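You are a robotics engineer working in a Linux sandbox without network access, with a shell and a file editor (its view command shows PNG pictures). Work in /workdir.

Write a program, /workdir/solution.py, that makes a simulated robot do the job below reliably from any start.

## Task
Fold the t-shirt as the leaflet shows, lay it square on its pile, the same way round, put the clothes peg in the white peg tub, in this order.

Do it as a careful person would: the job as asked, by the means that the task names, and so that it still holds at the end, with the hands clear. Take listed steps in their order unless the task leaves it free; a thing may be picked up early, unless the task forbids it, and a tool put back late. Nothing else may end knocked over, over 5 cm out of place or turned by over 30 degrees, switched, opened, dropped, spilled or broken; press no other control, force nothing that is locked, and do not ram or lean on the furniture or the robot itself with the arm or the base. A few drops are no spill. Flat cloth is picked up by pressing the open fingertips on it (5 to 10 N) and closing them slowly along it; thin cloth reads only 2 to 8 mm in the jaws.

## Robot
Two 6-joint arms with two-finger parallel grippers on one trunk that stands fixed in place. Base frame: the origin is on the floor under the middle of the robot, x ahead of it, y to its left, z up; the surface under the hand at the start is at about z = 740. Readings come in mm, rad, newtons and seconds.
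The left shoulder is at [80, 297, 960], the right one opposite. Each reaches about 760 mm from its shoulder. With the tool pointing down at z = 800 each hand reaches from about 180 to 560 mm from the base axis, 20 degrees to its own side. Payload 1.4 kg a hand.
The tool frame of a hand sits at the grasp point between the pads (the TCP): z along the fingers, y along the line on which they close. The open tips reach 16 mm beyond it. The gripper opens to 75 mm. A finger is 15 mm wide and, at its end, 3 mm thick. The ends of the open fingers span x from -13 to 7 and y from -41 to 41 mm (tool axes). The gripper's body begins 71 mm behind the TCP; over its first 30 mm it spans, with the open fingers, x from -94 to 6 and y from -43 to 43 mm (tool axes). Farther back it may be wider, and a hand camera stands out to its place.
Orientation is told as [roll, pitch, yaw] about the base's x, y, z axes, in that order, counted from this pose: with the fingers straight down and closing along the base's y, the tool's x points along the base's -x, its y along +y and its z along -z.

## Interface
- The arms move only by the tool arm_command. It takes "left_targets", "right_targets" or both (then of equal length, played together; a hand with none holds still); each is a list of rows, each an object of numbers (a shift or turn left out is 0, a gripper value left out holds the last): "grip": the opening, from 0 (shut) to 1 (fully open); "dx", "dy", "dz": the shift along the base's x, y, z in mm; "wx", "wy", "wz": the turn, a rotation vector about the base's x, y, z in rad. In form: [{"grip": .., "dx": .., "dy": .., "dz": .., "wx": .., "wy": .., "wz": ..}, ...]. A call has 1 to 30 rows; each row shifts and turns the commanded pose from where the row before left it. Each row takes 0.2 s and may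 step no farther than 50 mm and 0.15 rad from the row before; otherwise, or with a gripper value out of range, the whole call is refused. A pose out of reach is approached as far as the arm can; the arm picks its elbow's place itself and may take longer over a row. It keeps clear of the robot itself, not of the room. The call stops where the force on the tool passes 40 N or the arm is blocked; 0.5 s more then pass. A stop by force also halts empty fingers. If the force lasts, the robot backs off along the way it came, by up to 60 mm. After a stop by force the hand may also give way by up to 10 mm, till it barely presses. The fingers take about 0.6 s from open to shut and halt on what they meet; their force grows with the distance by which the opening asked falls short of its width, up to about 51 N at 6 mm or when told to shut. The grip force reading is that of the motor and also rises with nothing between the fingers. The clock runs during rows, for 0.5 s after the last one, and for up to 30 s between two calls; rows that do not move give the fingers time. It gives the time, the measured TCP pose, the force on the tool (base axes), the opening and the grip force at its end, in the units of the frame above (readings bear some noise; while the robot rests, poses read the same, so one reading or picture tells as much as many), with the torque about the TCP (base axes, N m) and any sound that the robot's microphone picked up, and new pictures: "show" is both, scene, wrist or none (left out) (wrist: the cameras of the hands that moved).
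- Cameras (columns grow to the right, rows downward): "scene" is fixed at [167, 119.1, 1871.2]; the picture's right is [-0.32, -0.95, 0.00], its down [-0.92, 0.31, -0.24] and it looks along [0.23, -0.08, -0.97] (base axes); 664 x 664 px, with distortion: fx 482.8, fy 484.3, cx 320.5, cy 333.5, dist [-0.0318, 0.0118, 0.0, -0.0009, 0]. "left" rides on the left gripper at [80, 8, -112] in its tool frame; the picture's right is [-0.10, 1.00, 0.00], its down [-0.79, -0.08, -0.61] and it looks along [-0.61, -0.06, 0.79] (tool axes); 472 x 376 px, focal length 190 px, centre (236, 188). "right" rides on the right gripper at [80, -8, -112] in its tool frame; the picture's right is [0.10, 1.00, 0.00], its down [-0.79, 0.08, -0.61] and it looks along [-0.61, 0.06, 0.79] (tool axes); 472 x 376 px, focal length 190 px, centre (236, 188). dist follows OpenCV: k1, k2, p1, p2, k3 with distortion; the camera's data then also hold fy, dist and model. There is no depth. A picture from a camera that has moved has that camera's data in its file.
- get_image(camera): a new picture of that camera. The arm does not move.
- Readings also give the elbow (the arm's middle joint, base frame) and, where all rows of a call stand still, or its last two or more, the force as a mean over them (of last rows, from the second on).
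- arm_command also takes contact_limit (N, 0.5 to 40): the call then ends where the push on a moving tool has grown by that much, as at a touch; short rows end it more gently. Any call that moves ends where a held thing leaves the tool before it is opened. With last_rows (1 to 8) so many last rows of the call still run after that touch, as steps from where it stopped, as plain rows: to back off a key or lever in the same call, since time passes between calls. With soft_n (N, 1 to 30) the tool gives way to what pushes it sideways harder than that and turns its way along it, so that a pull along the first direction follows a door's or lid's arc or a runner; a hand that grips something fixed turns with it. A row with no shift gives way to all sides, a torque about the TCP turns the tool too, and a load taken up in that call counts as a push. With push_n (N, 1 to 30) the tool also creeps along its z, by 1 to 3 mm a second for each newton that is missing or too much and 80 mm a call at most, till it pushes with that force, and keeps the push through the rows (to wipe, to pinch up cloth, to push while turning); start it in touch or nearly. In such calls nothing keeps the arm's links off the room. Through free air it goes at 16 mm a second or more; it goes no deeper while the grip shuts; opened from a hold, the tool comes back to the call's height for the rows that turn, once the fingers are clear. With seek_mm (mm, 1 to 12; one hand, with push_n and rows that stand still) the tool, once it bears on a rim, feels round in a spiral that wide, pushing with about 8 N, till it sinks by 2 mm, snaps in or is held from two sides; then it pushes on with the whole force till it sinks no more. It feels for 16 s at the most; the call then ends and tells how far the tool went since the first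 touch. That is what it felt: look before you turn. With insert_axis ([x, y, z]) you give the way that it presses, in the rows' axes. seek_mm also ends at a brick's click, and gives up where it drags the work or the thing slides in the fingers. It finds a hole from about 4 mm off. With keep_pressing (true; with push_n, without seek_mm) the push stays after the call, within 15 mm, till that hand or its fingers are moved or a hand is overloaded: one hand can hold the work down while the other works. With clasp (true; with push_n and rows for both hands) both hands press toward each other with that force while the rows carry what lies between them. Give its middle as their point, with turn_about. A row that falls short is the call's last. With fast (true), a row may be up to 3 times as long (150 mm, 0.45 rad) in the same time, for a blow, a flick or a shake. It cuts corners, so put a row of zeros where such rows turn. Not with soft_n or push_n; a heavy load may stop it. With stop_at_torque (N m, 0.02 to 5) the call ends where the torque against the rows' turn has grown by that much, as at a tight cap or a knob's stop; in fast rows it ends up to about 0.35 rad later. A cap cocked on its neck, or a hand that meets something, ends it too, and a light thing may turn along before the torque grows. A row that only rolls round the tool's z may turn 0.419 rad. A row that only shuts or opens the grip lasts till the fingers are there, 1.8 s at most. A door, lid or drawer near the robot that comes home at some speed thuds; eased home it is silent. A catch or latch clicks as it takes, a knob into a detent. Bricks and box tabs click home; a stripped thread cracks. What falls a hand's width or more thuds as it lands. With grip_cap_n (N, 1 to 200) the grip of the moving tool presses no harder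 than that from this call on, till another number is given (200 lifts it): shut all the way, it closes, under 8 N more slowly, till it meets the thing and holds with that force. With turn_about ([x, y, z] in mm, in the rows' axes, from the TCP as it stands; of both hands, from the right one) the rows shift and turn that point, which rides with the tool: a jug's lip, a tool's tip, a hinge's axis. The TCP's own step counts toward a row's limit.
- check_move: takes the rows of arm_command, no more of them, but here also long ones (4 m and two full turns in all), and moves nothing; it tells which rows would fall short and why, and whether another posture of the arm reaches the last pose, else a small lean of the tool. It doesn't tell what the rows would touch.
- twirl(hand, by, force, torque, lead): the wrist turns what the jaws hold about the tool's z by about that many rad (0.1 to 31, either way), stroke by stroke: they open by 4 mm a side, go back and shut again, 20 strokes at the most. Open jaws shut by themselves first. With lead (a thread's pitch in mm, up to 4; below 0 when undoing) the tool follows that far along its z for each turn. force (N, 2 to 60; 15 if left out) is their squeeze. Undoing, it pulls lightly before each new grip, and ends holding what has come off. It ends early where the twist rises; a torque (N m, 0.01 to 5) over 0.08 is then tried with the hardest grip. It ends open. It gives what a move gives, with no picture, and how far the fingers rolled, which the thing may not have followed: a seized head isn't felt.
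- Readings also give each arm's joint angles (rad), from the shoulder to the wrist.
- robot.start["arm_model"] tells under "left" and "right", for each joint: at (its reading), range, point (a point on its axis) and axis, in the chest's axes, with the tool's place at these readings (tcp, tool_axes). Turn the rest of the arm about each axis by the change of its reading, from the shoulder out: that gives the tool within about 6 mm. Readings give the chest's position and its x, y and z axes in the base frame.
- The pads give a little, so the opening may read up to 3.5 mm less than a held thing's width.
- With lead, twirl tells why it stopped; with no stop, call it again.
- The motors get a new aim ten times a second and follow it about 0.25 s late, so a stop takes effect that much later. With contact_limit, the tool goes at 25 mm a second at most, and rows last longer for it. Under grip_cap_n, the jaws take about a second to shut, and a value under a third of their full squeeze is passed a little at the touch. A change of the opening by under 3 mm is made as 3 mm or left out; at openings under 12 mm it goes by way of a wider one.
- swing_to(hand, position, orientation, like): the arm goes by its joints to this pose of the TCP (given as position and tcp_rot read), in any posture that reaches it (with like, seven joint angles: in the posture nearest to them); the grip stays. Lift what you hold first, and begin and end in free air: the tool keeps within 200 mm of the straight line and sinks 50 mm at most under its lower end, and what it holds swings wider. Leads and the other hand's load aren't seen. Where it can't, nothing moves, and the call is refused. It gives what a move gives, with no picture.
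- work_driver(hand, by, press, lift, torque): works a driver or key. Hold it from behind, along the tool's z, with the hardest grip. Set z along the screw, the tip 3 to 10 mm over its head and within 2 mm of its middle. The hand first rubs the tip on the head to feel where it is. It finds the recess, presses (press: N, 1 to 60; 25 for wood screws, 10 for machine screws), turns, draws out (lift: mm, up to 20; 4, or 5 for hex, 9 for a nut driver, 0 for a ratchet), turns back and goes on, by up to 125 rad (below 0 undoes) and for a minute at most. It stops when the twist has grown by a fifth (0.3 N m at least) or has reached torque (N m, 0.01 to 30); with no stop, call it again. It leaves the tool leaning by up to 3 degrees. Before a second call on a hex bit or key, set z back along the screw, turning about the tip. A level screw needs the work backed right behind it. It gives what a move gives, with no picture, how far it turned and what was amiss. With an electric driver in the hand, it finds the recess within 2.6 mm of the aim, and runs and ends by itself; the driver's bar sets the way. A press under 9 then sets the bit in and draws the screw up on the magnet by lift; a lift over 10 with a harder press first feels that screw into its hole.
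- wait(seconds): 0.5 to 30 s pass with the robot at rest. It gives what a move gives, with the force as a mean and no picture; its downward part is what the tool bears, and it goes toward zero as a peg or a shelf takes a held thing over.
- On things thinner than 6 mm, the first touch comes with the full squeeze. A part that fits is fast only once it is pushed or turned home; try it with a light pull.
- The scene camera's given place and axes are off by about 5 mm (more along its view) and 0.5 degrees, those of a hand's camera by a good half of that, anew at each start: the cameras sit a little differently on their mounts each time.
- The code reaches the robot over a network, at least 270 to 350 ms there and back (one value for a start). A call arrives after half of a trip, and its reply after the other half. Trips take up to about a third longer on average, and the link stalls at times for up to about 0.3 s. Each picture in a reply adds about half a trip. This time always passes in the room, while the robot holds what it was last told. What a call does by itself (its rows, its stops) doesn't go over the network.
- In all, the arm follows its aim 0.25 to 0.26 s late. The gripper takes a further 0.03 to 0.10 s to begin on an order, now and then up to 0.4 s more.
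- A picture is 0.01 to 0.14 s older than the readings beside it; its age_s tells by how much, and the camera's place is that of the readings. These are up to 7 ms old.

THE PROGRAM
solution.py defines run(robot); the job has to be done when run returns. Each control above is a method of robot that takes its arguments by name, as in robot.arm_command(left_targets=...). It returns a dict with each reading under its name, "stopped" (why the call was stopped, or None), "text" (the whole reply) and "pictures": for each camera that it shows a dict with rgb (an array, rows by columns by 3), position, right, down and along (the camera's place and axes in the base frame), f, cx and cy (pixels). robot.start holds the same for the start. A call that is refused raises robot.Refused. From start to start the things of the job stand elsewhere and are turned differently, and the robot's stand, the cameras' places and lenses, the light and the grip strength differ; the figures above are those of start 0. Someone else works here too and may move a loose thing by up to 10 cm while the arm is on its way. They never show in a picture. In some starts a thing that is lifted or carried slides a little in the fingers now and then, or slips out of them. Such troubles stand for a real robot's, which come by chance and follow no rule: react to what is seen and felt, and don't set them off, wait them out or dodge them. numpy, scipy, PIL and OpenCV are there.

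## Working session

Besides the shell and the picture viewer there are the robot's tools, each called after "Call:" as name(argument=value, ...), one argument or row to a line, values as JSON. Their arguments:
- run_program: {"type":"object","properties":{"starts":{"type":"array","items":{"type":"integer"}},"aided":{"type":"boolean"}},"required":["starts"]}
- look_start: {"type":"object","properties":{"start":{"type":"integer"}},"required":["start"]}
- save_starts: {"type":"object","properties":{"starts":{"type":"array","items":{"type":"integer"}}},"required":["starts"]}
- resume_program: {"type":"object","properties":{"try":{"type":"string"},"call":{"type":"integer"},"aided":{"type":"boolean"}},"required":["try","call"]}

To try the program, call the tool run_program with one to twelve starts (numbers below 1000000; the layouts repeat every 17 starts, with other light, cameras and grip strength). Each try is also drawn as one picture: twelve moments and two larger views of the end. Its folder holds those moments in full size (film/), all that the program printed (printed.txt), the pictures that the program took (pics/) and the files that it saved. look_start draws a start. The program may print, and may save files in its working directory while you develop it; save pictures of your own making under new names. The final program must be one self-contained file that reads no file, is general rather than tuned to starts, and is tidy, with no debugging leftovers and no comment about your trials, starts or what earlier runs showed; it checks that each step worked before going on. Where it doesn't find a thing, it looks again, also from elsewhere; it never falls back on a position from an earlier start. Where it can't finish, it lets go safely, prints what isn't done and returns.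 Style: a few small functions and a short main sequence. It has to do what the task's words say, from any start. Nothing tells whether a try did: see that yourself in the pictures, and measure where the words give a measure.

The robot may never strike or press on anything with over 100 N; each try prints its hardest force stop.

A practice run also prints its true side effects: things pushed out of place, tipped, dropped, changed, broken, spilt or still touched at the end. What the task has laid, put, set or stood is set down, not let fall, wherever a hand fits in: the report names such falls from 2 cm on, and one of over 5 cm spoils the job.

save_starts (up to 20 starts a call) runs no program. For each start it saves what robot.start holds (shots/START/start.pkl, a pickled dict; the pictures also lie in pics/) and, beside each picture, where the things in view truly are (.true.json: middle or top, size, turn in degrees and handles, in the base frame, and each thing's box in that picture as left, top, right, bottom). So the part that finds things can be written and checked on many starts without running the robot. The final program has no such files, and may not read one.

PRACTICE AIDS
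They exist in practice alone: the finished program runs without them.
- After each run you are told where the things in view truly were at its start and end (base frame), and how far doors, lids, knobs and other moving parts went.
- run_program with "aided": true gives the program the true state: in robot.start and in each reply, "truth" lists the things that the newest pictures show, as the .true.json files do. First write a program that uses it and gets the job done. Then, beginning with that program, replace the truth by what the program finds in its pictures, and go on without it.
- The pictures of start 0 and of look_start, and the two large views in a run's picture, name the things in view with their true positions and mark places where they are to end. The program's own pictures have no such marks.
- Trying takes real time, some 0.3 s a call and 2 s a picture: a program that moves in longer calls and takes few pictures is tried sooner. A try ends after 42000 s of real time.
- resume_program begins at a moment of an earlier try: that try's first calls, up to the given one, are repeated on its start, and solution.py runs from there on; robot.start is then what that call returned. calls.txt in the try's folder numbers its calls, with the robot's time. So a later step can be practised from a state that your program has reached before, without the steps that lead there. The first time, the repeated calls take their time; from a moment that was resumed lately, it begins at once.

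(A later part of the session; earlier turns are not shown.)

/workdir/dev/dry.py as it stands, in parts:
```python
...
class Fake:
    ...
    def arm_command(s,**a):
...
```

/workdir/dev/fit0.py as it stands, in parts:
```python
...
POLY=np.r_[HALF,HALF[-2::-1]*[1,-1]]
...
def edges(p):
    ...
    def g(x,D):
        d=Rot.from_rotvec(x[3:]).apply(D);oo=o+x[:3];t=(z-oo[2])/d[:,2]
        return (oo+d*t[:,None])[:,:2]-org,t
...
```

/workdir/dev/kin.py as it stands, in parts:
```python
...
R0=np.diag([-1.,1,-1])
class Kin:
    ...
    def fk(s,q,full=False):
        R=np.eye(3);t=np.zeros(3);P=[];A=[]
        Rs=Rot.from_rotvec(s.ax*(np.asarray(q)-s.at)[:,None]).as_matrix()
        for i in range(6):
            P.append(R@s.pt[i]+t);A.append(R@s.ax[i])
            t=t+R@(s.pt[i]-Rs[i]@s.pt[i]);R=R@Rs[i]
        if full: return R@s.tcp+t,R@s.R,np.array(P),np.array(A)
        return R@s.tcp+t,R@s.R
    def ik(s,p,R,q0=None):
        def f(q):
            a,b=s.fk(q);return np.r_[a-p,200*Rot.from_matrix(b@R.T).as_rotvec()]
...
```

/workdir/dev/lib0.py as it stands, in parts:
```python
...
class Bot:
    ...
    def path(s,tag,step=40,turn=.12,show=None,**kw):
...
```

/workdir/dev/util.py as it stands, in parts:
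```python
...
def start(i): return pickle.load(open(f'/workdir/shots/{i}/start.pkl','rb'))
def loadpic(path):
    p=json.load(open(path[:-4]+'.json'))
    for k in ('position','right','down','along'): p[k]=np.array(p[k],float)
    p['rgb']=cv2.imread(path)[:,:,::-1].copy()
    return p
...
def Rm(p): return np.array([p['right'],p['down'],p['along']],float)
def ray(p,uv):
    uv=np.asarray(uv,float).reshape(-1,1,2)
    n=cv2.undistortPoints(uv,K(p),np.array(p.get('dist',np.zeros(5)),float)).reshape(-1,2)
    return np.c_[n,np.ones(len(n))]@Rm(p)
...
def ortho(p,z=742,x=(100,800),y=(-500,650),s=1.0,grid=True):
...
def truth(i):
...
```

```bash
cd /workdir/dev; ls ../runs/004_start2/pics | grep scene.png | tr '\n' ' '; for r in 1 2 4; do python3 - <<E
import glob,cv2,numpy as np
from util import *
fs=sorted(glob.glob('../runs/004_start$r/pics/*_scene.png'))
ims=[ortho(loadpic(f),745,x=(130,740),y=(-400,400),s=.55,grid=False) for f in (fs[len(fs)//2],fs[-1])]
cv2.imwrite('/tmp/o$r.png',np.vstack(ims))
E
done; python3 -c "
import cv2,numpy as np
im=np.hstack([cv2.imread(f'/tmp/o{r}.png') for r in (1,2,4)]);cv2.imwrite('/workdir/v/a.png',np.clip((im/255.)**.8*290,0,255).astype('u1'))"
```

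```text
000_scene.png 006_scene.png 008_scene.png 009_scene.png 010_scene.png 011_scene.png 013_scene.png 014_scene.png 016_scene.png 017_scene.png 018_scene.png 019_scene.png 021_scene.png 
```

View /workdir/v/a.png

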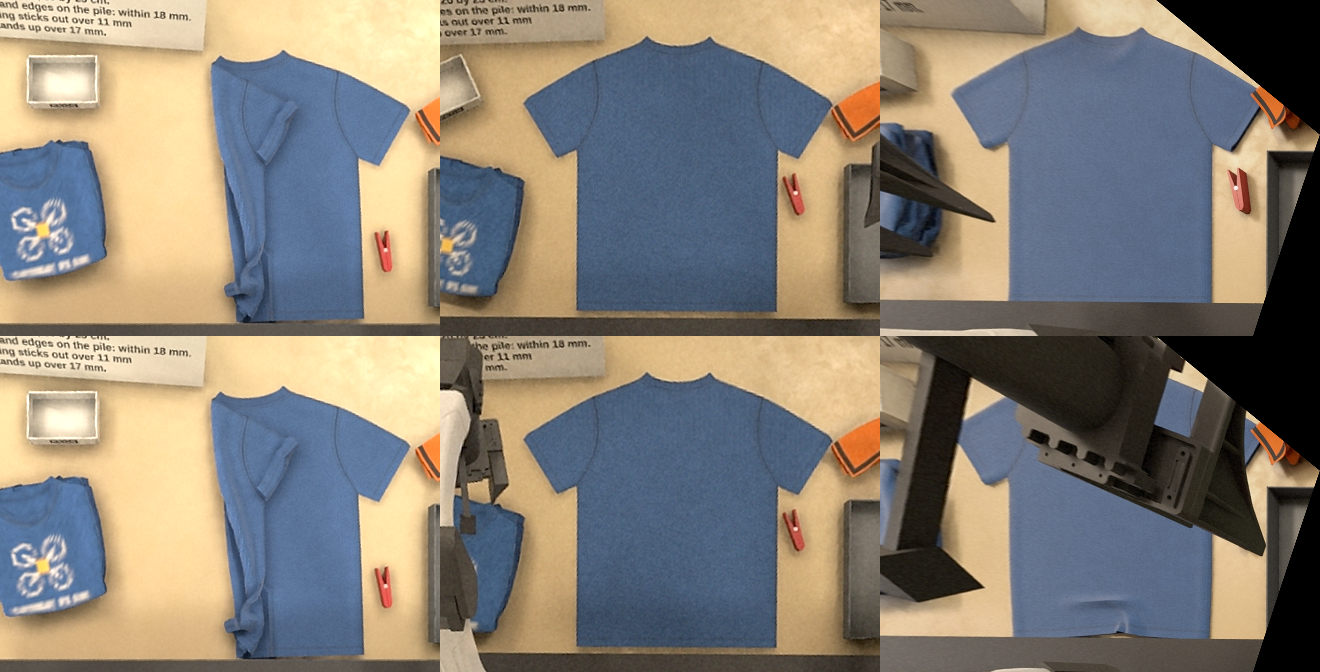

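```bash
mkdir -p /workdir/src; cd /workdir/src; cat > a_core.py <<'E'
"""Fold the t-shirt as the leaflet shows, lay it on its pile, put the clothes peg in its tub.

Lengths are in mm, in the base frame.  A place on the flat shirt is (u, v): u from the hem toward
the collar, v from the middle toward the robot's left.
"""
from collections import namedtuple

import cv2
import numpy as np
from scipy.spatial import cKDTree
from scipy.spatial.transform import Rotation

TABLE = 740.0
CLOTH = TABLE + 2
UP = np.array([0.0, 0.0, 1.0])

HALF_SHIRT = np.array([(0, 0), (0, 182), (293, 183), (277, 219), (376, 281), (386, 271), (444, 174),
                       (454, 153), (482, 79), (489, 66), (499, 57), (490, 45), (484, 29), (481, 0)], float)
SHIRT = np.r_[HALF_SHIRT, HALF_SHIRT[-2::-1] * [1, -1]]

JOINTS = [0, 1, 3, 4, 5, 6]
FRICTION = np.radians([0.35, 1.35, 1.2, 1.5, 1.1, 2.0])    # how far each joint trails its order
SAG = np.radians([0, 0, -0.2, 0.6, 0, 0])
STIFFNESS = np.array([80.0, 80, 80, 40, 10, 10])           # N m per rad
# Spread of what the readings get wrong: joint angles, arm base, tool, camera mount.
ARM_SPREAD = np.r_[np.radians([0.6, 1, 1.5, 3, 1.5, 2.5]), [12] * 3, [5] * 3, [0.006] * 3]
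SCENE_SPREAD = np.r_[[8] * 3, [0.01] * 3]

Goal = namedtuple('Goal', 'tip axes grip push', defaults=(None, None, None, 0.0))


class Trouble(Exception):
    """A step that did not work and could not be put right."""


# ---------------------------------------------------------------- geometry

def turn(vector):
    return Rotation.from_rotvec(vector).as_matrix()


def turn_between(axes, wanted):
    return Rotation.from_matrix(wanted @ axes.T).as_rotvec()


def hand_axes(heading, tilt, roll=0.0):
    """Tool axes for a heading about z and a tilt of the fingers toward that heading, in degrees."""
    return Rotation.from_euler('ZYX', [heading, -tilt, roll], degrees=True).as_matrix() * [-1, 1, -1]


def unit(degrees):
    return np.array([np.cos(np.radians(degrees)), np.sin(np.radians(degrees))])


def bearing(vector):
    return np.degrees(np.arctan2(vector[1], vector[0]))


def at(place, height):
    return np.array([place[0], place[1], height], float)


class Frame:
    """A place and a heading on the table."""

    def __init__(self, origin, heading):
        self.origin, self.heading = np.array(origin[:2], float), heading
        self.axes = np.array([unit(heading), unit(heading + 90)])

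    def world(self, local):
        return self.origin + np.asarray(local, float) @ self.axes

    def local(self, world):
        return (np.asarray(world, float)[..., :2] - self.origin) @ self.axes.T


# ---------------------------------------------------------------- arms

class Arm:
    """Kinematics of one arm, with its reading errors and joint friction made up for."""

    def __init__(self, name, start):
        model, chest = start['arm_model'][name], np.array(start['chest position'])
        self.name, self.side = name, 1 if name == 'left' else -1
        self.zero = np.array(model['at'])[JOINTS]
        self.low, self.high = np.array(model['range'])[JOINTS].T + [[0.07], [-0.07]]
        self.low[2] = 0.33
        self.points = np.array(model['point'])[JOINTS] + chest
        self.hinges = np.array(model['axis'])[JOINTS]
        self.hinges /= np.linalg.norm(self.hinges, axis=1)[:, None]
        self.tcp = np.array(model['tcp']) + chest
        self.tool = Rotation.from_matrix(np.array(model['tool_axes']).T).as_matrix()
        self.base = self.points[0, :2]
        self.error = np.zeros(len(ARM_SPREAD))
        self.grip = 1.0
        self.read(start)
        self.restart(0.0)

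    def chain(self, q):
        """The TCP and tool axes as they would be read, and each joint's point and axis."""
        axes, shift, points, hinges = np.eye(3), np.zeros(3), [], []
        for point, hinge, step in zip(self.points, self.hinges, turn(self.hinges * (q - self.zero)[:, None])):
            points.append(axes @ point + shift)
            hinges.append(axes @ hinge)
            shift, axes = shift + axes @ (point - step @ point), axes @ step
        return axes @ self.tcp + shift, axes @ self.tool, np.array(points), np.array(hinges)

    def true_pose(self, q):
        """Where the lowest point between the fingertips truly is, the tool axes, and their Jacobian."""
        tcp, axes, points, hinges = self.chain(q + self.error[:6])
        tip = tcp + axes @ (self.error[9:12] + [-3 - 7 * np.tanh(6 * axes[2, 0]), 0, 16])
        return tip + self.error[6:9], axes, np.r_[np.cross(hinges, tip - points).T, hinges.T]

    def solve(self, tip, axes, q):
        """Joint angles near q for a true pose, and by how much they miss it."""
        weight = np.array([1, 1, 1, 120, 120, 120.0])
        for _ in range(25):
            now, now_axes, jacobian = self.true_pose(q)
            miss, jacobian = weight * np.r_[tip - now, turn_between(now_axes, axes)], weight[:, None] * jacobian
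            pull = jacobian.T @ miss
            jacobian[:, ((q <= self.low) & (pull < 0)) | ((q >= self.high) & (pull > 0))] = 0
            step = np.linalg.solve(jacobian.T @ jacobian + 30 * np.eye(6), jacobian.T @ miss)
            if np.abs(step).max() < 3e-4:
                break
            q = np.clip(q + step / max(1, np.abs(step).max() / 0.4), self.low, self.high)
        return q, np.linalg.norm(miss)

    def reaching(self, tip, heading, least=0):
        """Tool axes with that heading and the smallest tilt, from least on, that reaches the place."""
        q = np.array([-np.radians(bearing(tip[:2] - self.base)), 0.8, 1.3, 0.9, 1.57, 0])
        for tilt in range(least, 50, 3):
            q, miss = self.solve(tip, hand_axes(heading, tilt), q)
            if miss < 1 and q[2] > self.low[2] + 0.12:
                break
        return hand_axes(heading, tilt)

    def read(self, reply):
        self.q = np.array(reply[self.name + '_joint angles'])[JOINTS]
        self.width = reply[self.name + '_gripper_width']
        self.squeeze = reply[self.name + '_gripper_force']
        self.tip, self.axes, _ = self.true_pose(self.q)

    def restart(self, lead):
        """Go on from the measured pose, which the order now leads by these joint angles."""
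        self.order, self.aim, self.sag = self.q + lead, self.q, SAG
        self.slack = np.clip((lead - SAG) / FRICTION, -1, 1)
        self.goal = Goal(self.tip, self.axes, self.grip)

    def next_order(self, goal):
        """The joint order that brings the tool to the goal and presses it down with the goal's push."""
        q, _ = self.solve(goal.tip, goal.axes, self.aim)
        if goal.push:
            q = q - self.true_pose(q)[2][2] * goal.push / 1000 / STIFFNESS
        self.slack = np.clip(self.slack + (q - self.aim) / 0.003, -1, 1)
        self.aim, self.goal = q, goal
        return q + self.sag + FRICTION * self.slack

    def learn(self):
        """In free air, whatever is left between aim and reading goes into the next order."""
        sag = np.clip(self.sag + self.aim - self.q, SAG - 0.035, SAG + 0.035)
        self.aim, self.sag = self.aim + self.sag - sag, sag

    def miss(self):
        return np.linalg.norm(self.tip - self.goal.tip)


def between(first, last, share):
    """The goal part of the way between two goals."""
    return Goal(first.tip + share * (last.tip - first.tip), turn(share * turn_between(first.axes, last.axes)) @ first.axes,
                first.grip + share * (last.grip - first.grip), first.push + share * (last.push - first.push))


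def filled(goal, before):
    return Goal(*(old if new is None else new for new, old in zip(goal, before)))


class Body:
    """Both arms and the cameras."""

    def __init__(self, robot):
        self.robot = robot
        self.left, self.right = self.arms = Arm('left', robot.start), Arm('right', robot.start)
        self.scene_error = np.zeros(6)
        self.reply = robot.start

    def plan(self, ways, step):
        """Joint orders and grips for each arm, in steps that one row can take."""
        orders = {arm: [(arm.order, arm.grip)] for arm in ways}
        for goals in zip(*ways.values()):
            legs = {arm: (arm.goal, filled(goal, arm.goal)) for arm, goal in zip(ways, goals)}
            count = max(max(np.linalg.norm(b.tip - a.tip), 320 * np.linalg.norm(turn_between(a.axes, b.axes)))
                        for a, b in legs.values()) / step
            for share in np.linspace(0, 1, max(1, int(np.ceil(count))) + 1)[1:]:
                ends = {arm: arm.next_order(between(*leg, share)) for arm, leg in legs.items()}
                poses = [(arm.chain(orders[arm][-1][0]), arm.chain(end)) for arm, end in ends.items()]
                parts = 1 + int(max(max(np.linalg.norm(b[0] - a[0]) / 47, np.linalg.norm(turn_between(a[1], b[1])) / 0.142)
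                                    for a, b in poses))
                for arm, end in ends.items():
                    orders[arm] += [(q, arm.goal.grip) for q in np.linspace(orders[arm][-1][0], end, parts + 1)[1:]]
        return orders

    def move(self, ways, step=36.0, show='none', **options):
        """Lead the arms through their goals together; tells whether they went all the way."""
        orders = self.plan(ways, step)
        total = len(next(iter(orders.values()))) - 1
        for first in range(0, total, 30):
            rows = {arm.name + '_targets': rows_for(arm, orders[arm][first:first + 31]) for arm in ways}
            self.reply = self.robot.arm_command(**rows, show=show if first + 30 >= total else 'none', **options)
            for arm in self.arms:
                arm.read(self.reply)
            for arm in ways:
                arm.order, arm.grip = orders[arm][min(first + 30, total)]
            if self.reply['stopped'] or 'out of reach' in self.reply['text']:
                for arm in ways:
                    arm.restart(0.0 if self.reply['stopped'] else SAG + FRICTION * arm.slack)
                return False
        for arm in ways:
            if not arm.goal.push:
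                arm.learn()
        return True

    def views(self):
        """The newest pictures."""
        arms = {arm.name: arm for arm in self.arms}
        return [View(self, picture, arms.get(name)) for name, picture in self.reply['pictures'].items()]


def rows_for(arm, orders):
    poses = [arm.chain(q)[:2] for q, _ in orders]
    names = 'dx', 'dy', 'dz', 'wx', 'wy', 'wz', 'grip'
    return [dict(zip(names, map(float, [*(b[0] - a[0]), *turn_between(a[1], b[1]), np.clip(grip, 0, 1)])))
            for a, b, (_, grip) in zip(poses, poses[1:], orders[1:])]


# ---------------------------------------------------------------- pictures

class View:
    """One picture, with the place of its camera corrected by the present calibration."""

    def __init__(self, body, picture, arm):
        self.body, self.arm, self.q = body, arm, None if arm is None else arm.q
        self.rgb = cv2.GaussianBlur(np.asarray(picture['rgb'], np.float32), (0, 0), 0.7)
        self.lens = np.array([[picture['f'], 0, picture['cx']], [0, picture.get('fy', picture['f']), picture['cy']], [0, 0, 1.0]])
        self.distortion = np.array(picture.get('dist', np.zeros(5)), float)
        self.told = np.array(picture['position'], float), np.array([picture[k] for k in ('right', 'down', 'along')], float).T
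        self.locate()

    def locate(self):
        """Set the camera's place and axes, and how they would move with each calibration value."""
        place, axes = self.told
        if self.arm is None:
            error = self.body.scene_error
            self.place, self.axes, self.moves = place + error[:3], turn(error[3:]) @ axes, np.eye(6)
            return
        error = self.arm.error
        told_tcp, told_tool = self.arm.chain(self.q)[:2]
        tcp, tool, points, hinges = self.arm.chain(self.q + error[:6])
        place = tcp + tool @ (error[9:12] + told_tool.T @ (place - told_tcp))
        self.place, self.axes = place + error[6:9], tool @ turn(error[12:]) @ told_tool.T @ axes
        none = np.zeros((3, 3))
        self.moves = np.block([[np.cross(hinges, place - points).T, np.eye(3), tool, none], [hinges.T, none, none, tool]])

    def rays(self, pixels):
        flat = cv2.undistortPoints(np.asarray(pixels, float).reshape(-1, 1, 2), self.lens, self.distortion).reshape(-1, 2)
        return np.c_[flat, np.ones(len(flat))] @ self.axes.T

    def ground(self, pixels, height):
        """Where the pixels lie if they are at that height."""
        rays = self.rays(pixels)
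        return (self.place + rays * ((height - self.place[2]) / np.minimum(rays[:, 2:], -0.05)))[:, :2]

    def pixels(self, places):
        x, y, z = np.moveaxis((places - self.place) @ self.axes, -1, 0)
        x, y = x / np.maximum(z, 1e-3), y / np.maximum(z, 1e-3)
        k1, k2, p1, p2, k3 = self.distortion
        r2 = np.minimum(x * x + y * y, 4)
        swell = 1 + r2 * (k1 + r2 * (k2 + r2 * k3))
        x, y = x * swell + 2 * p1 * x * y + p2 * (r2 + 2 * x * x), y * swell + p1 * (r2 + 2 * y * y) + 2 * p2 * x * y
        found = np.stack([self.lens[0, 0] * x + self.lens[0, 2], self.lens[1, 1] * y + self.lens[1, 2]], -1)
        return np.where((z > 1)[..., None], np.clip(found, -99, 9999), -99)

    def sample(self, image, places):
        """An image of this camera, read at a grid of places."""
        return cv2.remap(image.astype(np.float32), self.pixels(places).astype(np.float32), None, cv2.INTER_LINEAR)

    def blue(self):
        red, _, blue = np.moveaxis(self.rgb, -1, 0)
        return blue > 1.25 * red + 8

    def wood(self):
        red, green, blue = np.moveaxis(self.rgb, -1, 0)
        return (red > 1.2 * blue) & (green > 1.05 * blue) & (red > 90) & (green > 0.68 * red)

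    def outline(self):
        """Pixels where blue cloth borders on the table, and for each a pixel just beyond the border."""
        warmth, near = self.rgb[..., 0] - self.rgb[..., 2], np.ones((5, 5), np.uint8)
        level = warmth - (cv2.dilate(warmth, near) + cv2.erode(warmth, near)) / 2
        border = (cv2.dilate(self.blue().astype(np.uint8), near) & cv2.dilate(self.wood().astype(np.uint8), near)) > 0
        border[:3] = border[-3:] = border[:, :3] = border[:, -3:] = False
        found = []
        for step in (1, 0), (0, 1):
            beside = np.roll(level, (-step[1], -step[0]), (0, 1))
            rows, columns = np.nonzero(border & (level * beside < 0))
            share = level[rows, columns] / (level - beside)[rows, columns]
            found.append(np.c_[columns, rows] + share[:, None] * step)
        found = np.vstack(found)
        slopes = np.stack(np.gradient(cv2.GaussianBlur(warmth, (0, 0), 1.2))[::-1], -1)[tuple(found.round().astype(int).T[::-1])]
        return found, found + slopes / (np.linalg.norm(slopes, axis=1, keepdims=True) + 1e-6)

    def on_ground(self, pixels, beyond, height):
        """Outline pixels as places at that height, with their outward normals."""
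        places = self.ground(pixels, height)
        along = self.ground(pixels + (beyond - pixels) @ [[0, 1], [-1, 0]], height) - places
        normals = along @ [[0, 1], [-1, 0]]
        return places, normals / (np.linalg.norm(normals, axis=1, keepdims=True) + 1e-9)


def grid(xs, ys, height):
    return np.stack(np.meshgrid(xs, ys, [float(height)], indexing='ij'), -1)[:, :, 0]


def border_points(polygon):
    """Points every mm along a polygon that runs clockwise, with their outward normals."""
    points, normals = [], []
    for a, b in zip(polygon, polygon[1:]):
        count = int(np.linalg.norm(b - a))
        points.append(np.linspace(a, b, count, endpoint=False))
        normals.append(np.tile(unit(bearing(b - a) + 90), (count, 1)))
    return np.vstack(points), np.vstack(normals)


def spot_shirt(views):
    """Roughly where the flat shirt lies: the place at which its shape covers most blue and least table."""
    xs, ys = np.arange(60, 900, 5.0), np.arange(-650, 650, 5.0)
    votes = sum((2 if view.arm is None else 1) * view.sample(1.0 * view.blue() - view.wood(), grid(xs, ys, CLOTH))
                for view in views)
    best = []
    for heading in 0, -8, 8:
        shape = np.zeros((120, 130), np.uint8)
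        cv2.fillPoly(shape, [(Frame((50, 325), heading).world(SHIRT)[:, ::-1] / 5).round().astype(np.int32)], 1)
        score = cv2.matchTemplate(votes, shape.astype(np.float32), cv2.TM_CCORR) / shape.sum()
        row, column = np.unravel_index(score.argmax(), score.shape)
        best.append((score.max(), xs[row] + 50, ys[column] + 325, heading))
    score, x, y, heading = max(best)
    return Frame((x, y), heading) if score > 0.4 else None


def calibrate(body, views, shirt, reaches):
    """Fit the arms' and cameras' errors and the shirt's place, so that all pictures show its outline there."""
    points, normals = border_points(SHIRT)
    outlines = [[part[::max(1, len(part) // 600)] for part in view.outline()] for view in views]
    slots = {body.left: slice(3, 18), body.right: slice(18, 33), None: slice(33, 39)}
    spread = np.r_[100, 100, 0.2, ARM_SPREAD, ARM_SPREAD, SCENE_SPREAD]
    for reach in reaches:
        tree = cKDTree(np.c_[points, 3 * reach * normals])
        values = np.r_[0, 0, 0, body.left.error, body.right.error, body.scene_error]
        matrix, vector, matched = np.diag(spread ** -2), -values / spread ** 2, []
        for view, (pixels, beyond) in zip(views, outlines):
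            view.locate()
            if not len(pixels):
                matched.append(0)
                continue
            places, facing = view.on_ground(pixels, beyond, CLOTH)
            far, nearest = tree.query(np.c_[shirt.local(places), 3 * reach * facing @ shirt.axes.T])
            normal, lever = normals[nearest] @ shirt.axes, points[nearest] @ shirt.axes
            sight = np.c_[places, np.full(len(places), CLOTH)] - view.place
            pull = np.c_[normal, -(normal * sight[:, :2]).sum(1) / sight[:, 2]]
            rows = np.zeros((len(places), len(values)))
            rows[:, :3] = -np.c_[normal, lever[:, 0] * normal[:, 1] - lever[:, 1] * normal[:, 0]]
            rows[:, slots[view.arm]] = np.c_[pull, np.cross(sight, pull)] @ view.moves
            blur = np.linalg.norm(sight, axis=1) * np.linalg.norm(pull, axis=1) / view.lens[0, 0]
            weight = (1 + (far / reach) ** 2) ** -2 / (4 * blur ** 2 + reach ** 2)
            matrix += rows.T @ (rows * weight[:, None])
            vector -= rows.T @ (weight * ((places - shirt.origin - lever) * normal).sum(1))
            matched.append(int((far < 4).sum()))
        values += np.linalg.solve(matrix, vector)
        shirt = Frame(shirt.origin + values[:2], shirt.heading + np.degrees(values[2]))
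        body.left.error, body.right.error, body.scene_error = (values[slot] for slot in slots.values())
    for view in views:
        view.locate()
    for arm in body.arms:
        arm.tip, arm.axes, _ = arm.true_pose(arm.q)
        arm.goal = Goal(arm.tip, arm.axes, arm.grip)
    return shirt, matched
E
cat > /workdir/dev/tcal.py <<'E'
import sys,time;sys.path.insert(0,'/workdir/src')
from a_core import *
import util,pickle,glob
np.set_printoptions(precision=1,suppress=True,linewidth=170)
class Rb: pass
for i in range(17):
    r=Rb();r.start=util.start(i);b=Body(r);t=time.time();V=b.views();s=spot_shirt(V);T=util.truth(i)['blue club t-shirt']
    tr=np.array([T['own_corners'][0][0],T['neck'][1]]);s0=s.origin-tr,s.heading
    s,m=calibrate(b,V,s,[40,30,25,20,15,10,7,5,3,2,2])
    out=f'{i} {s0} -> {s.origin-tr} {s.heading:.1f} {m}'
    if i in(0,1,2,4):
        Hs=pickle.load(open(f'/workdir/runs/004_start{i}/hist.pkl','rb'))
        fs={c:sorted(glob.glob(f'/workdir/runs/004_start{i}/pics/*_{c}.png'))[1:5] for c in('left','right')}
        for k in range(4):
            b.reply=dict(Hs[k]['rep'],pictures={c:util.loadpic(fs[c][k]) for c in fs})
            for a in b.arms:a.read(b.reply)
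            V+=b.views();s,m=calibrate(b,V,s,[15,10,6,4,3,2,2])
        out+=f'\n    -> {s.origin-tr} {s.heading:.1f} {m}\n     L {np.degrees(b.left.error[:6])} {b.left.error[6:12]} R {np.degrees(b.right.error[:6])} {b.right.error[6:12]} S {b.scene_error[:3]}'
    print(out,round(time.time()-t,2))
E
cd /workdir/dev; python3 tcal.py
```

```text
0 (array([11.,  0.]), 0) -> [-3.3 -4.9] 0.2 [342, 397, 343]
    -> [-11.4  -2.2] 0.4 [342, 340, 298, 378, 682, 417, 815, 520, 419, 526, 452]
     L [ 0.1 -0.5  1.7  4.3 -1.5 -0.9] [13.8 -1.4 -1.2  2.   7.7 -4.7] R [ 0.1  0.4  0.5 -0.4  0.4 -3.2] [-3.7  2.3  1.   4.7 -0.5 -3.4] S [-4.5 -0.4  0.7] 0.7
1 (array([-4.,  5.]), 0) -> [-7.5 -0.9] -0.2 [341, 673, 406]
    -> [-10.8  -5.8] -0.1 [341, 696, 406, 339, 658, 432, 777, 499, 466, 497, 451]
     L [ 0.1  0.9 -0.7 -2.5  0.1  1. ] [-20.1  -5.3   0.6   4.4   3.6   1.2] R [-0.3 -1.4  2.8  3.5  1.5 -2.4] [17.9  5.6 -6.1 -0.  -0.1 -6.2] S [ 1.  -0.1 -1.5] 0.63
2 (array([  1., -10.]), 0) -> [-3.9 -4. ] -0.4 [330, 359, 355]
    -> [-7.5 -3.3] -0.1 [330, 337, 357, 379, 650, 432, 710, 508, 446, 510, 464]
     L [ 0.8  0.8 -0.4 -2.4  0.7  2.7] [-10.    0.4   1.5  -0.6   1.9  -5.3] R [ 0.4  0.6  1.8  1.   0.7 -0.7] [ 9.4 -2.2  7.6  1.4 -2.5 -5.3] S [ 0.3  0.8 -1.4] 0.6
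3 (array([ 21., -15.]), 0) -> [8.8 2.1] 0.1 [240, 750, 319] 0.09
4 (array([11.,  5.]), 0) -> [ 5.8 -7. ] -0.4 [377, 417, 347]
    -> [ 1.9 -6.7] -0.1 [377, 340, 276, 387, 676, 437, 922, 459, 419, 523, 484]
     L [ 0.3  1.1 -0.8  0.2 -1.3  4.1] [ 8.7 -0.4  0.7  4.   2.5 -2.7] R [ 0.3  0.5 -0.2 -2.9  1.5  0.2] [-8.  -5.9 -5.3 -3.3 -0.7 -6.9] S [ -0.3   2.8 -10.3] 0.64
5 (array([  1., -20.]), 0) -> [ 1.7 -4.1] 0.3 [286, 363, 333] 0.09
6 (array([-4.,  0.]), 0) -> [4.1 0.5] 0.4 [182, 865, 379] 0.1
7 (array([ -9., -10.]), 0) -> [-3.7 -0.8] 0.3 [173, 698, 425] 0.1
8 (array([-9., 10.]), 0) -> [1.9 2.1] 0.3 [266, 608, 341] 0.1
9 (array([-4., -5.]), 0) -> [-4.1 -1.8] -0.1 [286, 686, 362] 0.11
10 (array([1., 0.]), 0) -> [ 4.3 -2.3] 0.2 [166, 558, 388] 0.1
11 (array([-9.,  5.]), 0) -> [-5.3 -1. ] -0.2 [355, 664, 466] 0.09
12 (array([6., 5.]), 0) -> [6. 4.] 0.3 [289, 601, 456] 0.1
13 (array([-4.,  0.]), 0) -> [ 9.5 -0.3] -0.4 [216, 416, 312] 0.09
14 (array([  1., -10.]), 0) -> [-8.4 -1.2] -0.4 [236, 671, 388] 0.09
15 (array([-4., 10.]), 0) -> [4.1 5.1] -0.4 [274, 253, 454] 0.12
16 (array([-9.,  0.]), 0) -> [-2.9  3.8] -0.5 [299, 367, 252] 0.09
```

```bash
cd /workdir/src; cat > b_cloth.py <<'E'


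# ---------------------------------------------------------------- looking

def rest_goal(arm):
    return Goal(np.array([250.0, arm.side * 470, 1000]), hand_axes(arm.side * 25, 0), 1.0)


def survey(body):
    """Find the flat shirt and calibrate both arms on its outline."""
    views = body.views()
    shirt = spot_shirt(views)
    if shirt is None:
        raise Trouble('the flat t-shirt was not found')
    shirt, _ = calibrate(body, views, shirt, [40, 30, 25, 20, 15, 10, 7, 5, 3])
    for u, v, height, heading, tilt in ((225, 160, 210, -10, 10), (160, 190, 160, -60, 15), (100, 180, 150, 0, -25),
                                        (280, 220, 200, 20, -5), (350, 150, 140, -10, 30)):
        body.move({arm: [Goal(at(shirt.world((u, arm.side * v)), TABLE + height), hand_axes(arm.side * heading, tilt), 1.0),
                         Goal(), Goal()] for arm in body.arms}, show='wrist')
        views += body.views()
        shirt, matched = calibrate(body, views, shirt, [15, 10, 6, 4, 3, 2, 2])
    return shirt, matched


def outline_of(views, height):
    """Places on the cloth's outline with their outward normals, from steep enough lines of sight."""
    places, normals = [np.zeros((0, 2))], [np.zeros((0, 2))]
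    for view in views:
        pixels, beyond = view.outline()
        if len(pixels):
            found, facing = view.on_ground(pixels, beyond, height)
            slant = ((found - view.place[:2]) * facing).sum(1) / (view.place[2] - height)
            keep = (slant < 0.5) & (np.linalg.norm(found - view.place[:2], axis=1) < 1.4 * (view.place[2] - height))
            places.append(found[keep])
            normals.append(facing[keep])
    return np.vstack(places), np.vstack(normals)


def refit(frame, shape, outline, reaches=(25, 18, 12, 8, 5, 3, 3)):
    """Shift and turn a frame till the shape's border lies on the outline; also the share of it that was seen."""
    (points, normals), (places, facing) = shape, outline
    for reach in reaches:
        tree = cKDTree(np.c_[places, 3 * reach * facing])
        lever, normal = points @ frame.axes, normals @ frame.axes
        far, nearest = tree.query(np.c_[frame.origin + lever, 3 * reach * normal])
        rows = np.c_[normal, lever[:, 0] * normal[:, 1] - lever[:, 1] * normal[:, 0]]
        weighted = rows.T * (1 + (far / reach) ** 2) ** -2
        change = np.linalg.solve(weighted @ rows + np.diag([1, 1, 1e4]), weighted @ ((places[nearest] - frame.origin - lever) * normal).sum(1))
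        frame = Frame(frame.origin + change[:2], frame.heading + np.degrees(change[2]))
    return frame, np.mean(far < 6)


# ---------------------------------------------------------------- handling cloth

def hover(body, aims, level):
    """Bring each hand to its goal from above, correcting on the way, till it is a finger's breadth over the level."""
    body.move({arm: [Goal(at(aim.tip, level + 90), aim.axes, aim.grip), Goal(at(aim.tip, level + 50))] for arm, aim in aims.items()})
    for height in 32, 22, 15:
        body.move({arm: [Goal(at(aim.tip, level + height)), Goal()] for arm, aim in aims.items()}, step=9)
        if height < 30 and all(arm.miss() < 2.5 for arm in aims):
            break


def pinch(body, edges, opening, level=CLOTH, push=6.0, margin=3.0, follow=1.0):
    """Pinch up cloth across its edge.  edges gives each hand a place on the edge, the way out from there, and its axes."""
    aims = {arm: Goal(at(place + (margin - opening / 2) * out, level), axes, opening / 75) for arm, (place, out, axes) in edges.items()}
    hover(body, aims, level)
    body.move({arm: [aim, Goal(push=push / 2), Goal(push=push)] for arm, aim in aims.items()}, step=11)
    shares = np.linspace(0, 1, 1 + int(opening // 4))[1:]
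    body.move({arm: [Goal(aim.tip - at(edges[arm][1], 0) * follow * share * opening / 2, None, aim.grip * (1 - share), push)
                     for share in shares] + [Goal(push=push)] * 2 for arm, aim in aims.items()})


def arch(arm, end, axes, peak, count=10):
    """Goals that carry what the hand holds over to the end, like a page."""
    first, last = Goal(arm.goal.tip, arm.goal.axes, 0.0), Goal(end, axes, 0.0)
    goals = [between(first, last, share) for share in np.linspace(0, 1, count + 1)[1:]]
    rises = [peak * min(1, 2.4 * share, 2.4 * (1 - share)) for share in np.linspace(0, 1, count + 1)[1:]]
    return [Goal(first.tip + 8 * UP)] + [Goal(goal.tip + (rise + 6 * (rise > 0)) * UP, goal.axes) for goal, rise in zip(goals, rises)]


def let_go(body, ways, opening=22.0):
    """Open the fingers and draw each hand up and a little along its way."""
    body.move({arm: [Goal(grip=opening / 75), Goal(arm.goal.tip + at(6 * way, 15)), Goal(arm.goal.tip + at(14 * way, 70))]
               for arm, way in ways.items()}, step=28)
E
cat > /workdir/dev/harness.py <<'E'


# ================================================================ DEV HARNESS
import pickle, time, sys
np.set_printoptions(precision=1, suppress=True, linewidth=170)
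LOG = []
_move = Body.move
def _logged(self, ways, step=36.0, show='none', **options):
    who = sys._getframe(1).f_code.co_name
    ok = _move(self, ways, step, show, **options)
    r = self.reply
    LOG.append(dict(who=who, ok=ok, t=r['t'], T=time.time(), moved=[a.name for a in ways],
                    arms={a.name: dict(q=a.q, order=a.order, aim=a.aim, sag=a.sag, slack=a.slack, tip=a.tip, axes=a.axes, goal=tuple(a.goal), error=a.error) for a in self.arms},
                    scene_error=self.scene_error, rep={k: v for k, v in r.items() if k != 'pictures'},
                    pics={c: {k: v for k, v in p.items() if k != 'rgb'} for c, p in r['pictures'].items()}))
    for a in ways:
        print(f"{len(LOG):3d} {who[:9]:9s} t={r['t']:.1f} T={time.time()%1e5:.0f} {a.name[0]} tip", a.tip, 'miss', a.tip - a.goal.tip, 'F', r[a.name + '_contact_force'], 'w', a.width, a.squeeze, '' if ok else 'NOT OK')
    odd = [l for l in r['text'].split('\n') if any(w in l for w in ('stopped', 'reach', 'leant', 'sound', 'struck', 'thud'))]
    if odd: print('    !!', ' | '.join(odd)[:400])
    pickle.dump(LOG, open('log.pkl', 'wb'))
    return ok
Body.move = _logged
def note(k, v):
    LOG[-1].setdefault('notes', {})[k] = v; pickle.dump(LOG, open('log.pkl', 'wb'))
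def true_shirt(reply):
    return ([t for t in reply.get('truth', []) if 'club' in t['name']] or [None])[0]
def which(robot):
    p = np.array(robot.start['pictures']['scene']['position'])
    return min(CAMS, key=lambda k: np.abs(CAMS[k] - p).sum())
def quiet_end():
    print(('.' * 99 + '\n') * 0)
E
cat > /workdir/dev/x1.py <<'E'
VAR = {0: ('S', 24, 35, .8), 1: ('S', 24, 35, .5), 2: ('S', 16, 35, .65), 3: ('S', 32, 55, .65), 5: ('S', 24, 15, .65),
       6: ('H', 24, 35, .65, 25, 0), 7: ('H', 24, 35, .65, 25, 36), 8: ('H', 16, 35, .8, 25, 18), 9: ('H', 24, 35, .65, 80, 10), 10: ('H', 24, 35, .65, 130, 0),
       11: ('S', 24, 55, 1.0), 12: ('H', 32, 55, .5, 25, 0)}
FOLD = 104
def look(body, shirt):
    views = []
    body.move({a: [Goal(at(a.tip, max(a.tip[2], 900)))] for a in body.arms})
    for u in (130, 330):
        body.move({a: [Goal(at(shirt.world((u, a.side * 135)), 960), hand_axes(0, -12 if u < 200 else 0), 1.0), Goal(), Goal()] for a in body.arms}, show='wrist')
        views += body.views()
    body.move({a: [rest_goal(a), Goal()] for a in body.arms}, show='scene')
    note('shirt', (shirt.origin, shirt.heading))
    print('   truth', true_shirt(body.reply))
    return views
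def flip(body, arm, shirt, place, out, cloth, cloth_out, w0, peak, least, du=0):
    s = arm.side
    h0 = bearing(out) - s * 90
    ax0 = arm.reaching(at(place, CLOTH), h0, least)
    inner = np.array(cloth) - (w0 - 3) * np.array(cloth_out)
    end = at(shirt.world((inner[0] + du, s * (2 * FOLD + 8) - inner[1])), TABLE + 11)
    h1 = shirt.heading - (bearing(cloth_out) - s * 90)
    ax1 = arm.reaching(end, h1, least)
    print('   flip', place, round(h0), '->', end, round(h1))
    pinch(body, {arm: (place, out, ax0)}, w0)
    way = arch(arm, end, ax1, peak * abs(abs(inner[1]) - FOLD))
    body.move({arm: way}, step=40, show='both')
    body.move({arm: [Goal(end - 2 * UP)]})
    let_go(body, {arm: -s * shirt.axes[1]})
def run(robot):
    order, w0, cuff, peak, *more = VAR[which(robot)]
    print('variant', which(robot), VAR[which(robot)])
    body = Body(robot)
    shirt, matched = survey(body)
    t0 = true_shirt(robot.start)
    T = Frame((t0['own_corners'][0][0], t0['neck'][1]), 0); S0 = shirt
    conv = lambda p: S0.world(T.local(p))
    print('shirt', shirt.origin, shirt.heading, matched)
    body.move({a: [rest_goal(a), Goal()] for a in body.arms}, show='scene')
    note('shirt', (shirt.origin, shirt.heading))
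    for arm in body.arms:
        s = arm.side
        if s < 0:
            shirt, seen = refit(shirt, border_points(SHIRT[len(HALF_SHIRT) - 1:]), outline_of(views, CLOTH))
            print('refit', shirt.origin, shirt.heading, seen)
        along = unit(32) * [1, s]; cout = unit(122) * [1, s]
        cpt = np.array([376, s * 281]) - cuff * along
        if order == 'S':
            flip(body, arm, shirt, shirt.world(cpt), cout @ shirt.axes, cpt, cout, w0, peak, 0)
            views = look(body, shirt)
            corner = conv(true_shirt(body.reply)['own_corners'][1 if s > 0 else 0])
            P, N = outline_of(views, CLOTH)
            d = np.linalg.norm(P - corner, axis=1); k = (d > 8) & (d < 55) & (N[:, 1] * s > .5) & (P[:, 0] > corner[0] - 5)
            out = N[k].mean(0) / np.linalg.norm(N[k].mean(0)) if k.sum() > 10 else s * shirt.axes[1]
            place = corner + 25 * unit(bearing(out) - s * 90)
            print('   corner', shirt.local(corner), k.sum(), round(bearing(out)), 'off', ((P[k] - place) @ out).mean() if k.sum() else None)
            flip(body, arm, shirt, place, out, (25, s * 182), (0, s), w0, peak, -30)
        else:
            u, du = more
            flip(body, arm, shirt, shirt.world((u, s * 182)), s * shirt.axes[1], (u, s * 182), (0, s), w0, peak, -30 if u < 60 else -10, du)
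            views = look(body, shirt)
            tip = conv(true_shirt(body.reply)['own_corners'][2 if s > 0 else 3])
            P, N = outline_of(views, CLOTH)
            d = np.linalg.norm(P - tip, axis=1); k = (d > 10) & (d < 90) & (N @ (cout @ shirt.axes) > .75)
            out = N[k].mean(0) / np.linalg.norm(N[k].mean(0)) if k.sum() > 10 else cout @ shirt.axes
            place = tip - cuff * unit(bearing(out) - s * 90)
            print('   sleeve', shirt.local(tip), k.sum(), round(bearing(out)), 'off', ((P[k] - place) @ out).mean() if k.sum() else None)
            flip(body, arm, shirt, place, out, cpt, cout, w0, peak, 0)
        views = look(body, shirt)
E
cat > /workdir/dev/build.py <<'E'
"build.py [experiment] : writes solution.py from src (+ harness + experiment)"
import sys,glob,pickle,os
s=''.join(open(f).read() for f in sorted(glob.glob('/workdir/src/[a-z]_*.py')))
if len(sys.argv)>1:
    s+=open('/workdir/dev/harness.py').read()
    cams={int(os.path.basename(d)):[round(float(x),1) for x in pickle.load(open(d+'/start.pkl','rb'))['pictures']['scene']['position']] for d in glob.glob('/workdir/shots/*')}
    s+=f'CAMS = {{k: np.array(v) for k, v in {cams}.items()}}\n'+''.join(open(f'/workdir/dev/{a}.py').read() for a in sys.argv[1:])
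open('/workdir/solution.py','w').write(s)
E
cat > /workdir/dev/dry.py <<'E'
"kinematic dry run with a flat synthetic picture"
import sys,importlib.util
sys.path.insert(0,'/workdir/dev')
from kin import *
from fit0 import POLY
class Fake:
    class Refused(Exception):pass
    def __init__(s,i):
        s.start=start(i); T=truth(i); s.start['truth']=list(T.values()); s.k={h:Kin(s.start['arm_model'][h]) for h in('left','right')}
        s.q={h:s.k[h].at.copy() for h in s.k}; s.c={h:s.k[h].fk(s.q[h]) for h in s.k}; s.t=0; s.g={h:1 for h in s.k}
        t=T['blue club t-shirt'];s.org=np.array([t['own_corners'][0][0],t['neck'][1]]);s.paint([POLY+s.org])
        s.mount={h:(s.c[h][1].T@(s.start['pictures'][h]['position']-s.c[h][0]),Rm(s.start['pictures'][h])@s.c[h][1]) for h in s.k}
        s.start['pictures']={c:s.pic(c) for c in('scene','left','right')}
    def paint(s,polys):
        s.tex=np.full((1200,1800,3),(215,180,130),'u1')
        for p in polys: cv2.fillPoly(s.tex,[((p+[0,900])[:,::-1]*16).round().astype('i4')],(50,90,150),cv2.LINE_AA,4)
    def pic(s,c):
        p=dict(s.start['pictures'][c])
        if c!='scene':
            P,R=s.k[c].fk(s.q[c]);p['position']=P+R@s.mount[c][0];p['right'],p['down'],p['along']=s.mount[c][1]@R.T
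        h,w=p['rgb'].shape[:2];uv=np.stack(np.meshgrid(np.arange(w),np.arange(h)),-1).reshape(-1,2)
        d=ray(p,uv);G=p['position']+d*((742-p['position'][2])/np.minimum(d[:,2:],-.01));G=G.reshape(h,w,3).astype('f4')
        p['rgb']=cv2.remap(s.tex,G[...,1]+900,G[...,0],cv2.INTER_LINEAR)
        if c!='scene':p['rgb'][200:]=40
        return p
    def arm_command(s,**a):
        n=0;moved=[]
        for h in s.k:
            worst=0
            for r in a.get(h+'_targets',[]):
                d=np.array([r.get(k,0) for k in('dx','dy','dz')]);w=np.array([r.get(k,0) for k in('wx','wy','wz')])
                m=3 if a.get('fast') else 1
                assert np.linalg.norm(d)<=50.01*m and np.linalg.norm(w)<=.1501*m,(d,w)
                s.g[h]=r.get('grip',s.g[h]); assert 0<=s.g[h]<=1
                s.c[h]=(s.c[h][0]+d,Rot.from_rotvec(w).as_matrix()@s.c[h][1])
                q,e=s.k[h].ik(*s.c[h],s.q[h]);worst=max(worst,e)
                fr=np.radians([0.35,1.35,1.2,1.5,1.1,2.0]);q=q-np.radians([0,0,-.2,.6,0,0]);s.q[h]=np.clip(s.q[h],q-fr,q+fr)
            n=max(n,len(a.get(h+'_targets',[])))
            if h+'_targets' in a: moved.append(h)
            if worst>2: print('   !!!',h,'short by',round(worst),s.q[h])
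        assert 1<=n<=30
        s.t+=.2*n+.9
        cams={'both':['scene']+moved,'scene':['scene'],'wrist':moved}.get(a.get('show'),[])
        o=dict(t=s.t,stopped=None,text='',pictures={c:s.pic(c) for c in cams},truth=s.start['truth'])
        for h in s.k:
            p,R=s.k[h].fk(s.q[h])
            o.update({h+'_position':p.tolist(),h+'_tcp_rot':Rot.from_matrix(R@R0).as_euler('xyz').tolist(),h+'_contact_force':[0,0,0],h+'_gripper_width':max(3,75*s.g[h]),h+'_gripper_force':50*(s.g[h]<.03),h+'_joint angles':np.insert(s.q[h],2,0).tolist()})
        return o
if __name__=='__main__':
    import os;os.chdir('/tmp')
    sp=importlib.util.spec_from_file_location('s','/workdir/solution.py');m=importlib.util.module_from_spec(sp);sp.loader.exec_module(m)
    for i in sys.argv[1:]: print('== start',i);f=Fake(int(i));m.run(f);print('== time',f.t)
E
cd /workdir; python3 dev/build.py x1 && time python3 dev/dry.py 0 | cut -c1-150 | head -64
```

```text
== start 0
variant 0 ('S', 24, 35, 0.8)
  1 survey    t=3.3 T=51480 l tip [398.1 191.3 950.1] miss [-0.   0.3  0.1] F [0, 0, 0] w 75.0 0 
  1 survey    t=3.3 T=51480 r tip [ 397.9 -128.8  949.8] miss [-0.2  0.2 -0.2] F [0, 0, 0] w 75.0 0 
  2 survey    t=6.4 T=51480 l tip [332.9 220.6 900. ] miss [0. 0. 0.] F [0, 0, 0] w 75.0 0 
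  2 survey    t=6.4 T=51480 r tip [ 333.1 -159.4  900. ] miss [-0.   0.1 -0. ] F [0, 0, 0] w 75.0 0 
  3 survey    t=10.3 T=51481 l tip [273.4 210.6 889.9] miss [-0.1  0.1 -0.1] F [0, 0, 0] w 75.0 0 
  3 survey    t=10.3 T=51481 r tip [ 273.5 -149.4  889.9] miss [ 0.   0.  -0.1] F [0, 0, 0] w 75.0 0 
  4 survey    t=12.8 T=51481 l tip [451.9 250.5 938.1] miss [-1.5 -0.1 -1.9] F [0, 0, 0] w 75.0 0 
  4 survey    t=12.8 T=51481 r tip [ 451.4 -189.8  937.8] miss [-2.1 -0.4 -2.2] F [0, 0, 0] w 75.0 0 
  5 survey    t=15.7 T=51481 l tip [523.3 180.5 880. ] miss [-0.1 -0.1  0. ] F [0, 0, 0] w 75.0 0 
  5 survey    t=15.7 T=51481 r tip [ 523.6 -119.3  880.1] miss [0.2 0.1 0.1] F [0, 0, 0] w 75.0 0 
shirt [173.4  30.6] 0.0003470690617690146 [980, 439, 332, 687, 690, 865, 865, 481, 474, 567, 571, 536, 537]
  6 run       t=19.6 T=51481 l tip [ 250.1  470.3 1000. ] miss [ 0.1  0.3 -0. ] F [0, 0, 0] w 75.0 0 
  6 run       t=19.6 T=51481 r tip [ 249.7 -469.9  999.8] miss [-0.3  0.1 -0.2] F [0, 0, 0] w 75.0 0 
   flip [519.8 293. ] 32 -> [530.9   1.9 751. ] -32
  7 hover     t=23.1 T=51482 l tip [524.4 285.4 792.2] miss [-0.2 -0.   0.2] F [0, 0, 0] w 24.000000000000004 0 
  8 hover     t=24.6 T=51482 l tip [524.5 285.4 774. ] miss [-0. -0. -0.] F [0, 0, 0] w 24.000000000000004 0 
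  9 hover     t=26.1 T=51482 l tip [524.5 285.4 764. ] miss [-0. -0. -0.] F [0, 0, 0] w 24.000000000000004 0 
 10 pinch     t=27.8 T=51482 l tip [514.2 287.8 723.9] miss [-10.4   2.4 -18.1] F [0, 0, 0] w 24.0 0 
 11 pinch     t=30.3 T=51482 l tip [520.5 278.3 723.3] miss [-10.4   3.  -18.7] F [0, 0, 0] w 3 50 
 12 flip      t=34.0 T=51482 l tip [530.8   2.  751. ] miss [-0.1  0.1  0. ] F [0, 0, 0] w 3 50 
 13 flip      t=35.1 T=51482 l tip [531.2   1.7 749.4] miss [ 0.3 -0.3  0.4] F [0, 0, 0] w 3 50 
 14 let_go    t=37.0 T=51482 l tip [529.3 -11.2 818.3] miss [-1.6  0.9 -0.7] F [0, 0, 0] w 22.0 0 
 15 look      t=38.5 T=51482 l tip [525.1  -8.3 898. ] miss [-4.2  2.8 -2. ] F [0, 0, 0] w 22.0 0 
 15 look      t=38.5 T=51482 r tip [ 249.8 -470.1 1000. ] miss [ 0.1 -0.1  0.1] F [0, 0, 0] w 75.0 0 
 16 look      t=42.0 T=51482 l tip [304.2 165.4 959.4] miss [ 0.7 -0.2 -0.6] F [0, 0, 0] w 75.0 0 
 16 look      t=42.0 T=51482 r tip [ 302.6 -104.4  957.7] miss [-0.9 -0.  -2.3] F [0, 0, 0] w 75.0 0 
 17 look      t=45.3 T=51482 l tip [547.1 153.8 949.5] miss [ 43.7 -11.8 -10.5] F [0, 0, 0] w 75.0 0 
 17 look      t=45.3 T=51482 r tip [528.3 -95.5 921.2] miss [ 24.8   9.  -38.8] F [0, 0, 0] w 75.0 0 
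 18 look      t=49.2 T=51483 l tip [251.4 471.  999.9] miss [ 1.4  1.  -0.1] F [0, 0, 0] w 75.0 0 
 18 look      t=49.2 T=51483 r tip [ 250.3 -469.8 1000.1] miss [0.3 0.2 0.1] F [0, 0, 0] w 75.0 0 
   truth {'name': 'blue club t-shirt', 'centre': [434.0, 30.0, 742.0], 'corners': [[561.0, 305.0, 743.0], [174.0, 212.0, 743.0], [174.0, -152.0, 742.0
   corner [ -0. 182.] 36 91 off -0.1461793142131675
   flip [198.4 212.8] 1 -> [198.4  85.6 751. ] 0
 19 hover     t=52.3 T=51483 l tip [198.2 204.1 792.1] miss [-0.3  0.2  0.1] F [0, 0, 0] w 24.000000000000004 0 
 20 hover     t=53.8 T=51483 l tip [198.5 203.8 774. ] miss [ 0.  0. -0.] F [0, 0, 0] w 24.000000000000004 0 
 21 hover     t=55.3 T=51483 l tip [198.5 203.8 764. ] miss [-0.  0.  0.] F [0, 0, 0] w 24.000000000000004 0 
 22 pinch     t=57.0 T=51483 l tip [201.1 207.1 736.4] miss [ 2.6  3.3 -5.6] F [0, 0, 0] w 24.0 0 
 23 pinch     t=59.5 T=51483 l tip [203.2 194.6 735.4] miss [ 4.6  2.8 -6.6] F [0, 0, 0] w 3 50 
 24 flip      t=62.6 T=51483 l tip [198.2  85.5 751. ] miss [-0.2 -0.   0. ] F [0, 0, 0] w 3 50 
 25 flip      t=63.7 T=51483 l tip [198.3  85.5 749. ] miss [-0.1 -0.1  0. ] F [0, 0, 0] w 3 50 
 26 let_go    t=65.4 T=51483 l tip [198.5  71.7 819. ] miss [0.1 0.1 0. ] F [0, 0, 0] w 22.0 0 
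 27 look      t=66.9 T=51483 l tip [198.5  71.6 900. ] miss [-0.1 -0.1  0. ] F [0, 0, 0] w 22.0 0 
 27 look      t=66.9 T=51483 r tip [ 250.  -470.2 1000.1] miss [-0.3 -0.4  0. ] F [0, 0, 0] w 75.0 0 
 28 look      t=70.4 T=51483 l tip [303.2 165.8 958.5] miss [-0.2  0.2 -1.5] F [0, 0, 0] w 75.0 0 
 28 look      t=70.4 T=51483 r tip [ 302.6 -104.   957.8] miss [-0.9  0.4 -2.2] F [0, 0, 0] w 75.0 0 
 29 look      t=73.5 T=51483 l tip [548.3 153.5 949.7] miss [ 44.9 -12.1 -10.3] F [0, 0, 0] w 75.0 0 
 29 look      t=73.5 T=51483 r tip [528.3 -95.5 921.2] miss [ 24.8   9.  -38.8] F [0, 0, 0] w 75.0 0 
 30 look      t=77.4 T=51484 l tip [ 250.6  470.3 1000.1] miss [0.6 0.3 0.1] F [0, 0, 0] w 75.0 0 
 30 look      t=77.4 T=51484 r tip [ 250.3 -469.8 1000.1] miss [0.3 0.2 0.1] F [0, 0, 0] w 75.0 0 
   truth {'name': 'blue club t-shirt', 'centre': [434.0, 30.0, 742.0], 'corners': [[561.0, 305.0, 743.0], [174.0, 212.0, 743.0], [174.0, -152.0, 742.0
refit [173.4  30.4] 0.0461942942134851 0.7043294614572334
   flip [ 520.  -231.8] -32 -> [530.9  59.3 751. ] 32
 31 hover     t=81.1 T=51484 r tip [ 524.9 -224.1  791.9] miss [ 0.2  0.  -0.1] F [0, 0, 0] w 24.000000000000004 0 
 32 hover     t=82.6 T=51484 r tip [ 524.7 -224.2  774. ] miss [-0. -0. -0.] F [0, 0, 0] w 24.000000000000004 0 
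 33 hover     t=84.1 T=51484 r tip [ 524.7 -224.2  764. ] miss [-0. -0. -0.] F [0, 0, 0] w 24.000000000000004 0 
 34 pinch     t=85.8 T=51484 r tip [ 514.3 -228.4  723.3] miss [-10.4  -4.2 -18.7] F [0, 0, 0] w 24.0 0 
 35 pinch     t=88.3 T=51484 r tip [ 520.7 -218.7  722.6] miss [-10.4  -4.7 -19.4] F [0, 0, 0] w 3 50 
 36 flip      t=92.4 T=51484 r tip [531.   59.2 751.1] miss [ 0.2 -0.1  0.1] F [0, 0, 0] w 3 50 
 37 flip      t=93.5 T=51484 r tip [530.3  58.7 746.9] miss [-0.6 -0.6 -2.1] F [0, 0, 0] w 3 50 
 38 let_go    t=95.4 T=51484 r tip [529.5  72.8 821.6] miss [-1.4 -0.5  2.6] F [0, 0, 0] w 22.0 0 
 39 look      t=96.9 T=51484 l tip [ 250.4  470.4 1000.5] miss [-0.2  0.1  0.4] F [0, 0, 0] w 75.0 0 
 39 look      t=96.9 T=51484 r tip [524.2  68.6 896.5] miss [-5.3 -4.2 -3.5] F [0, 0, 0] w 22.0 0 
real	0m6.875s
user	0m10.063s
sys	0m0.211s
```

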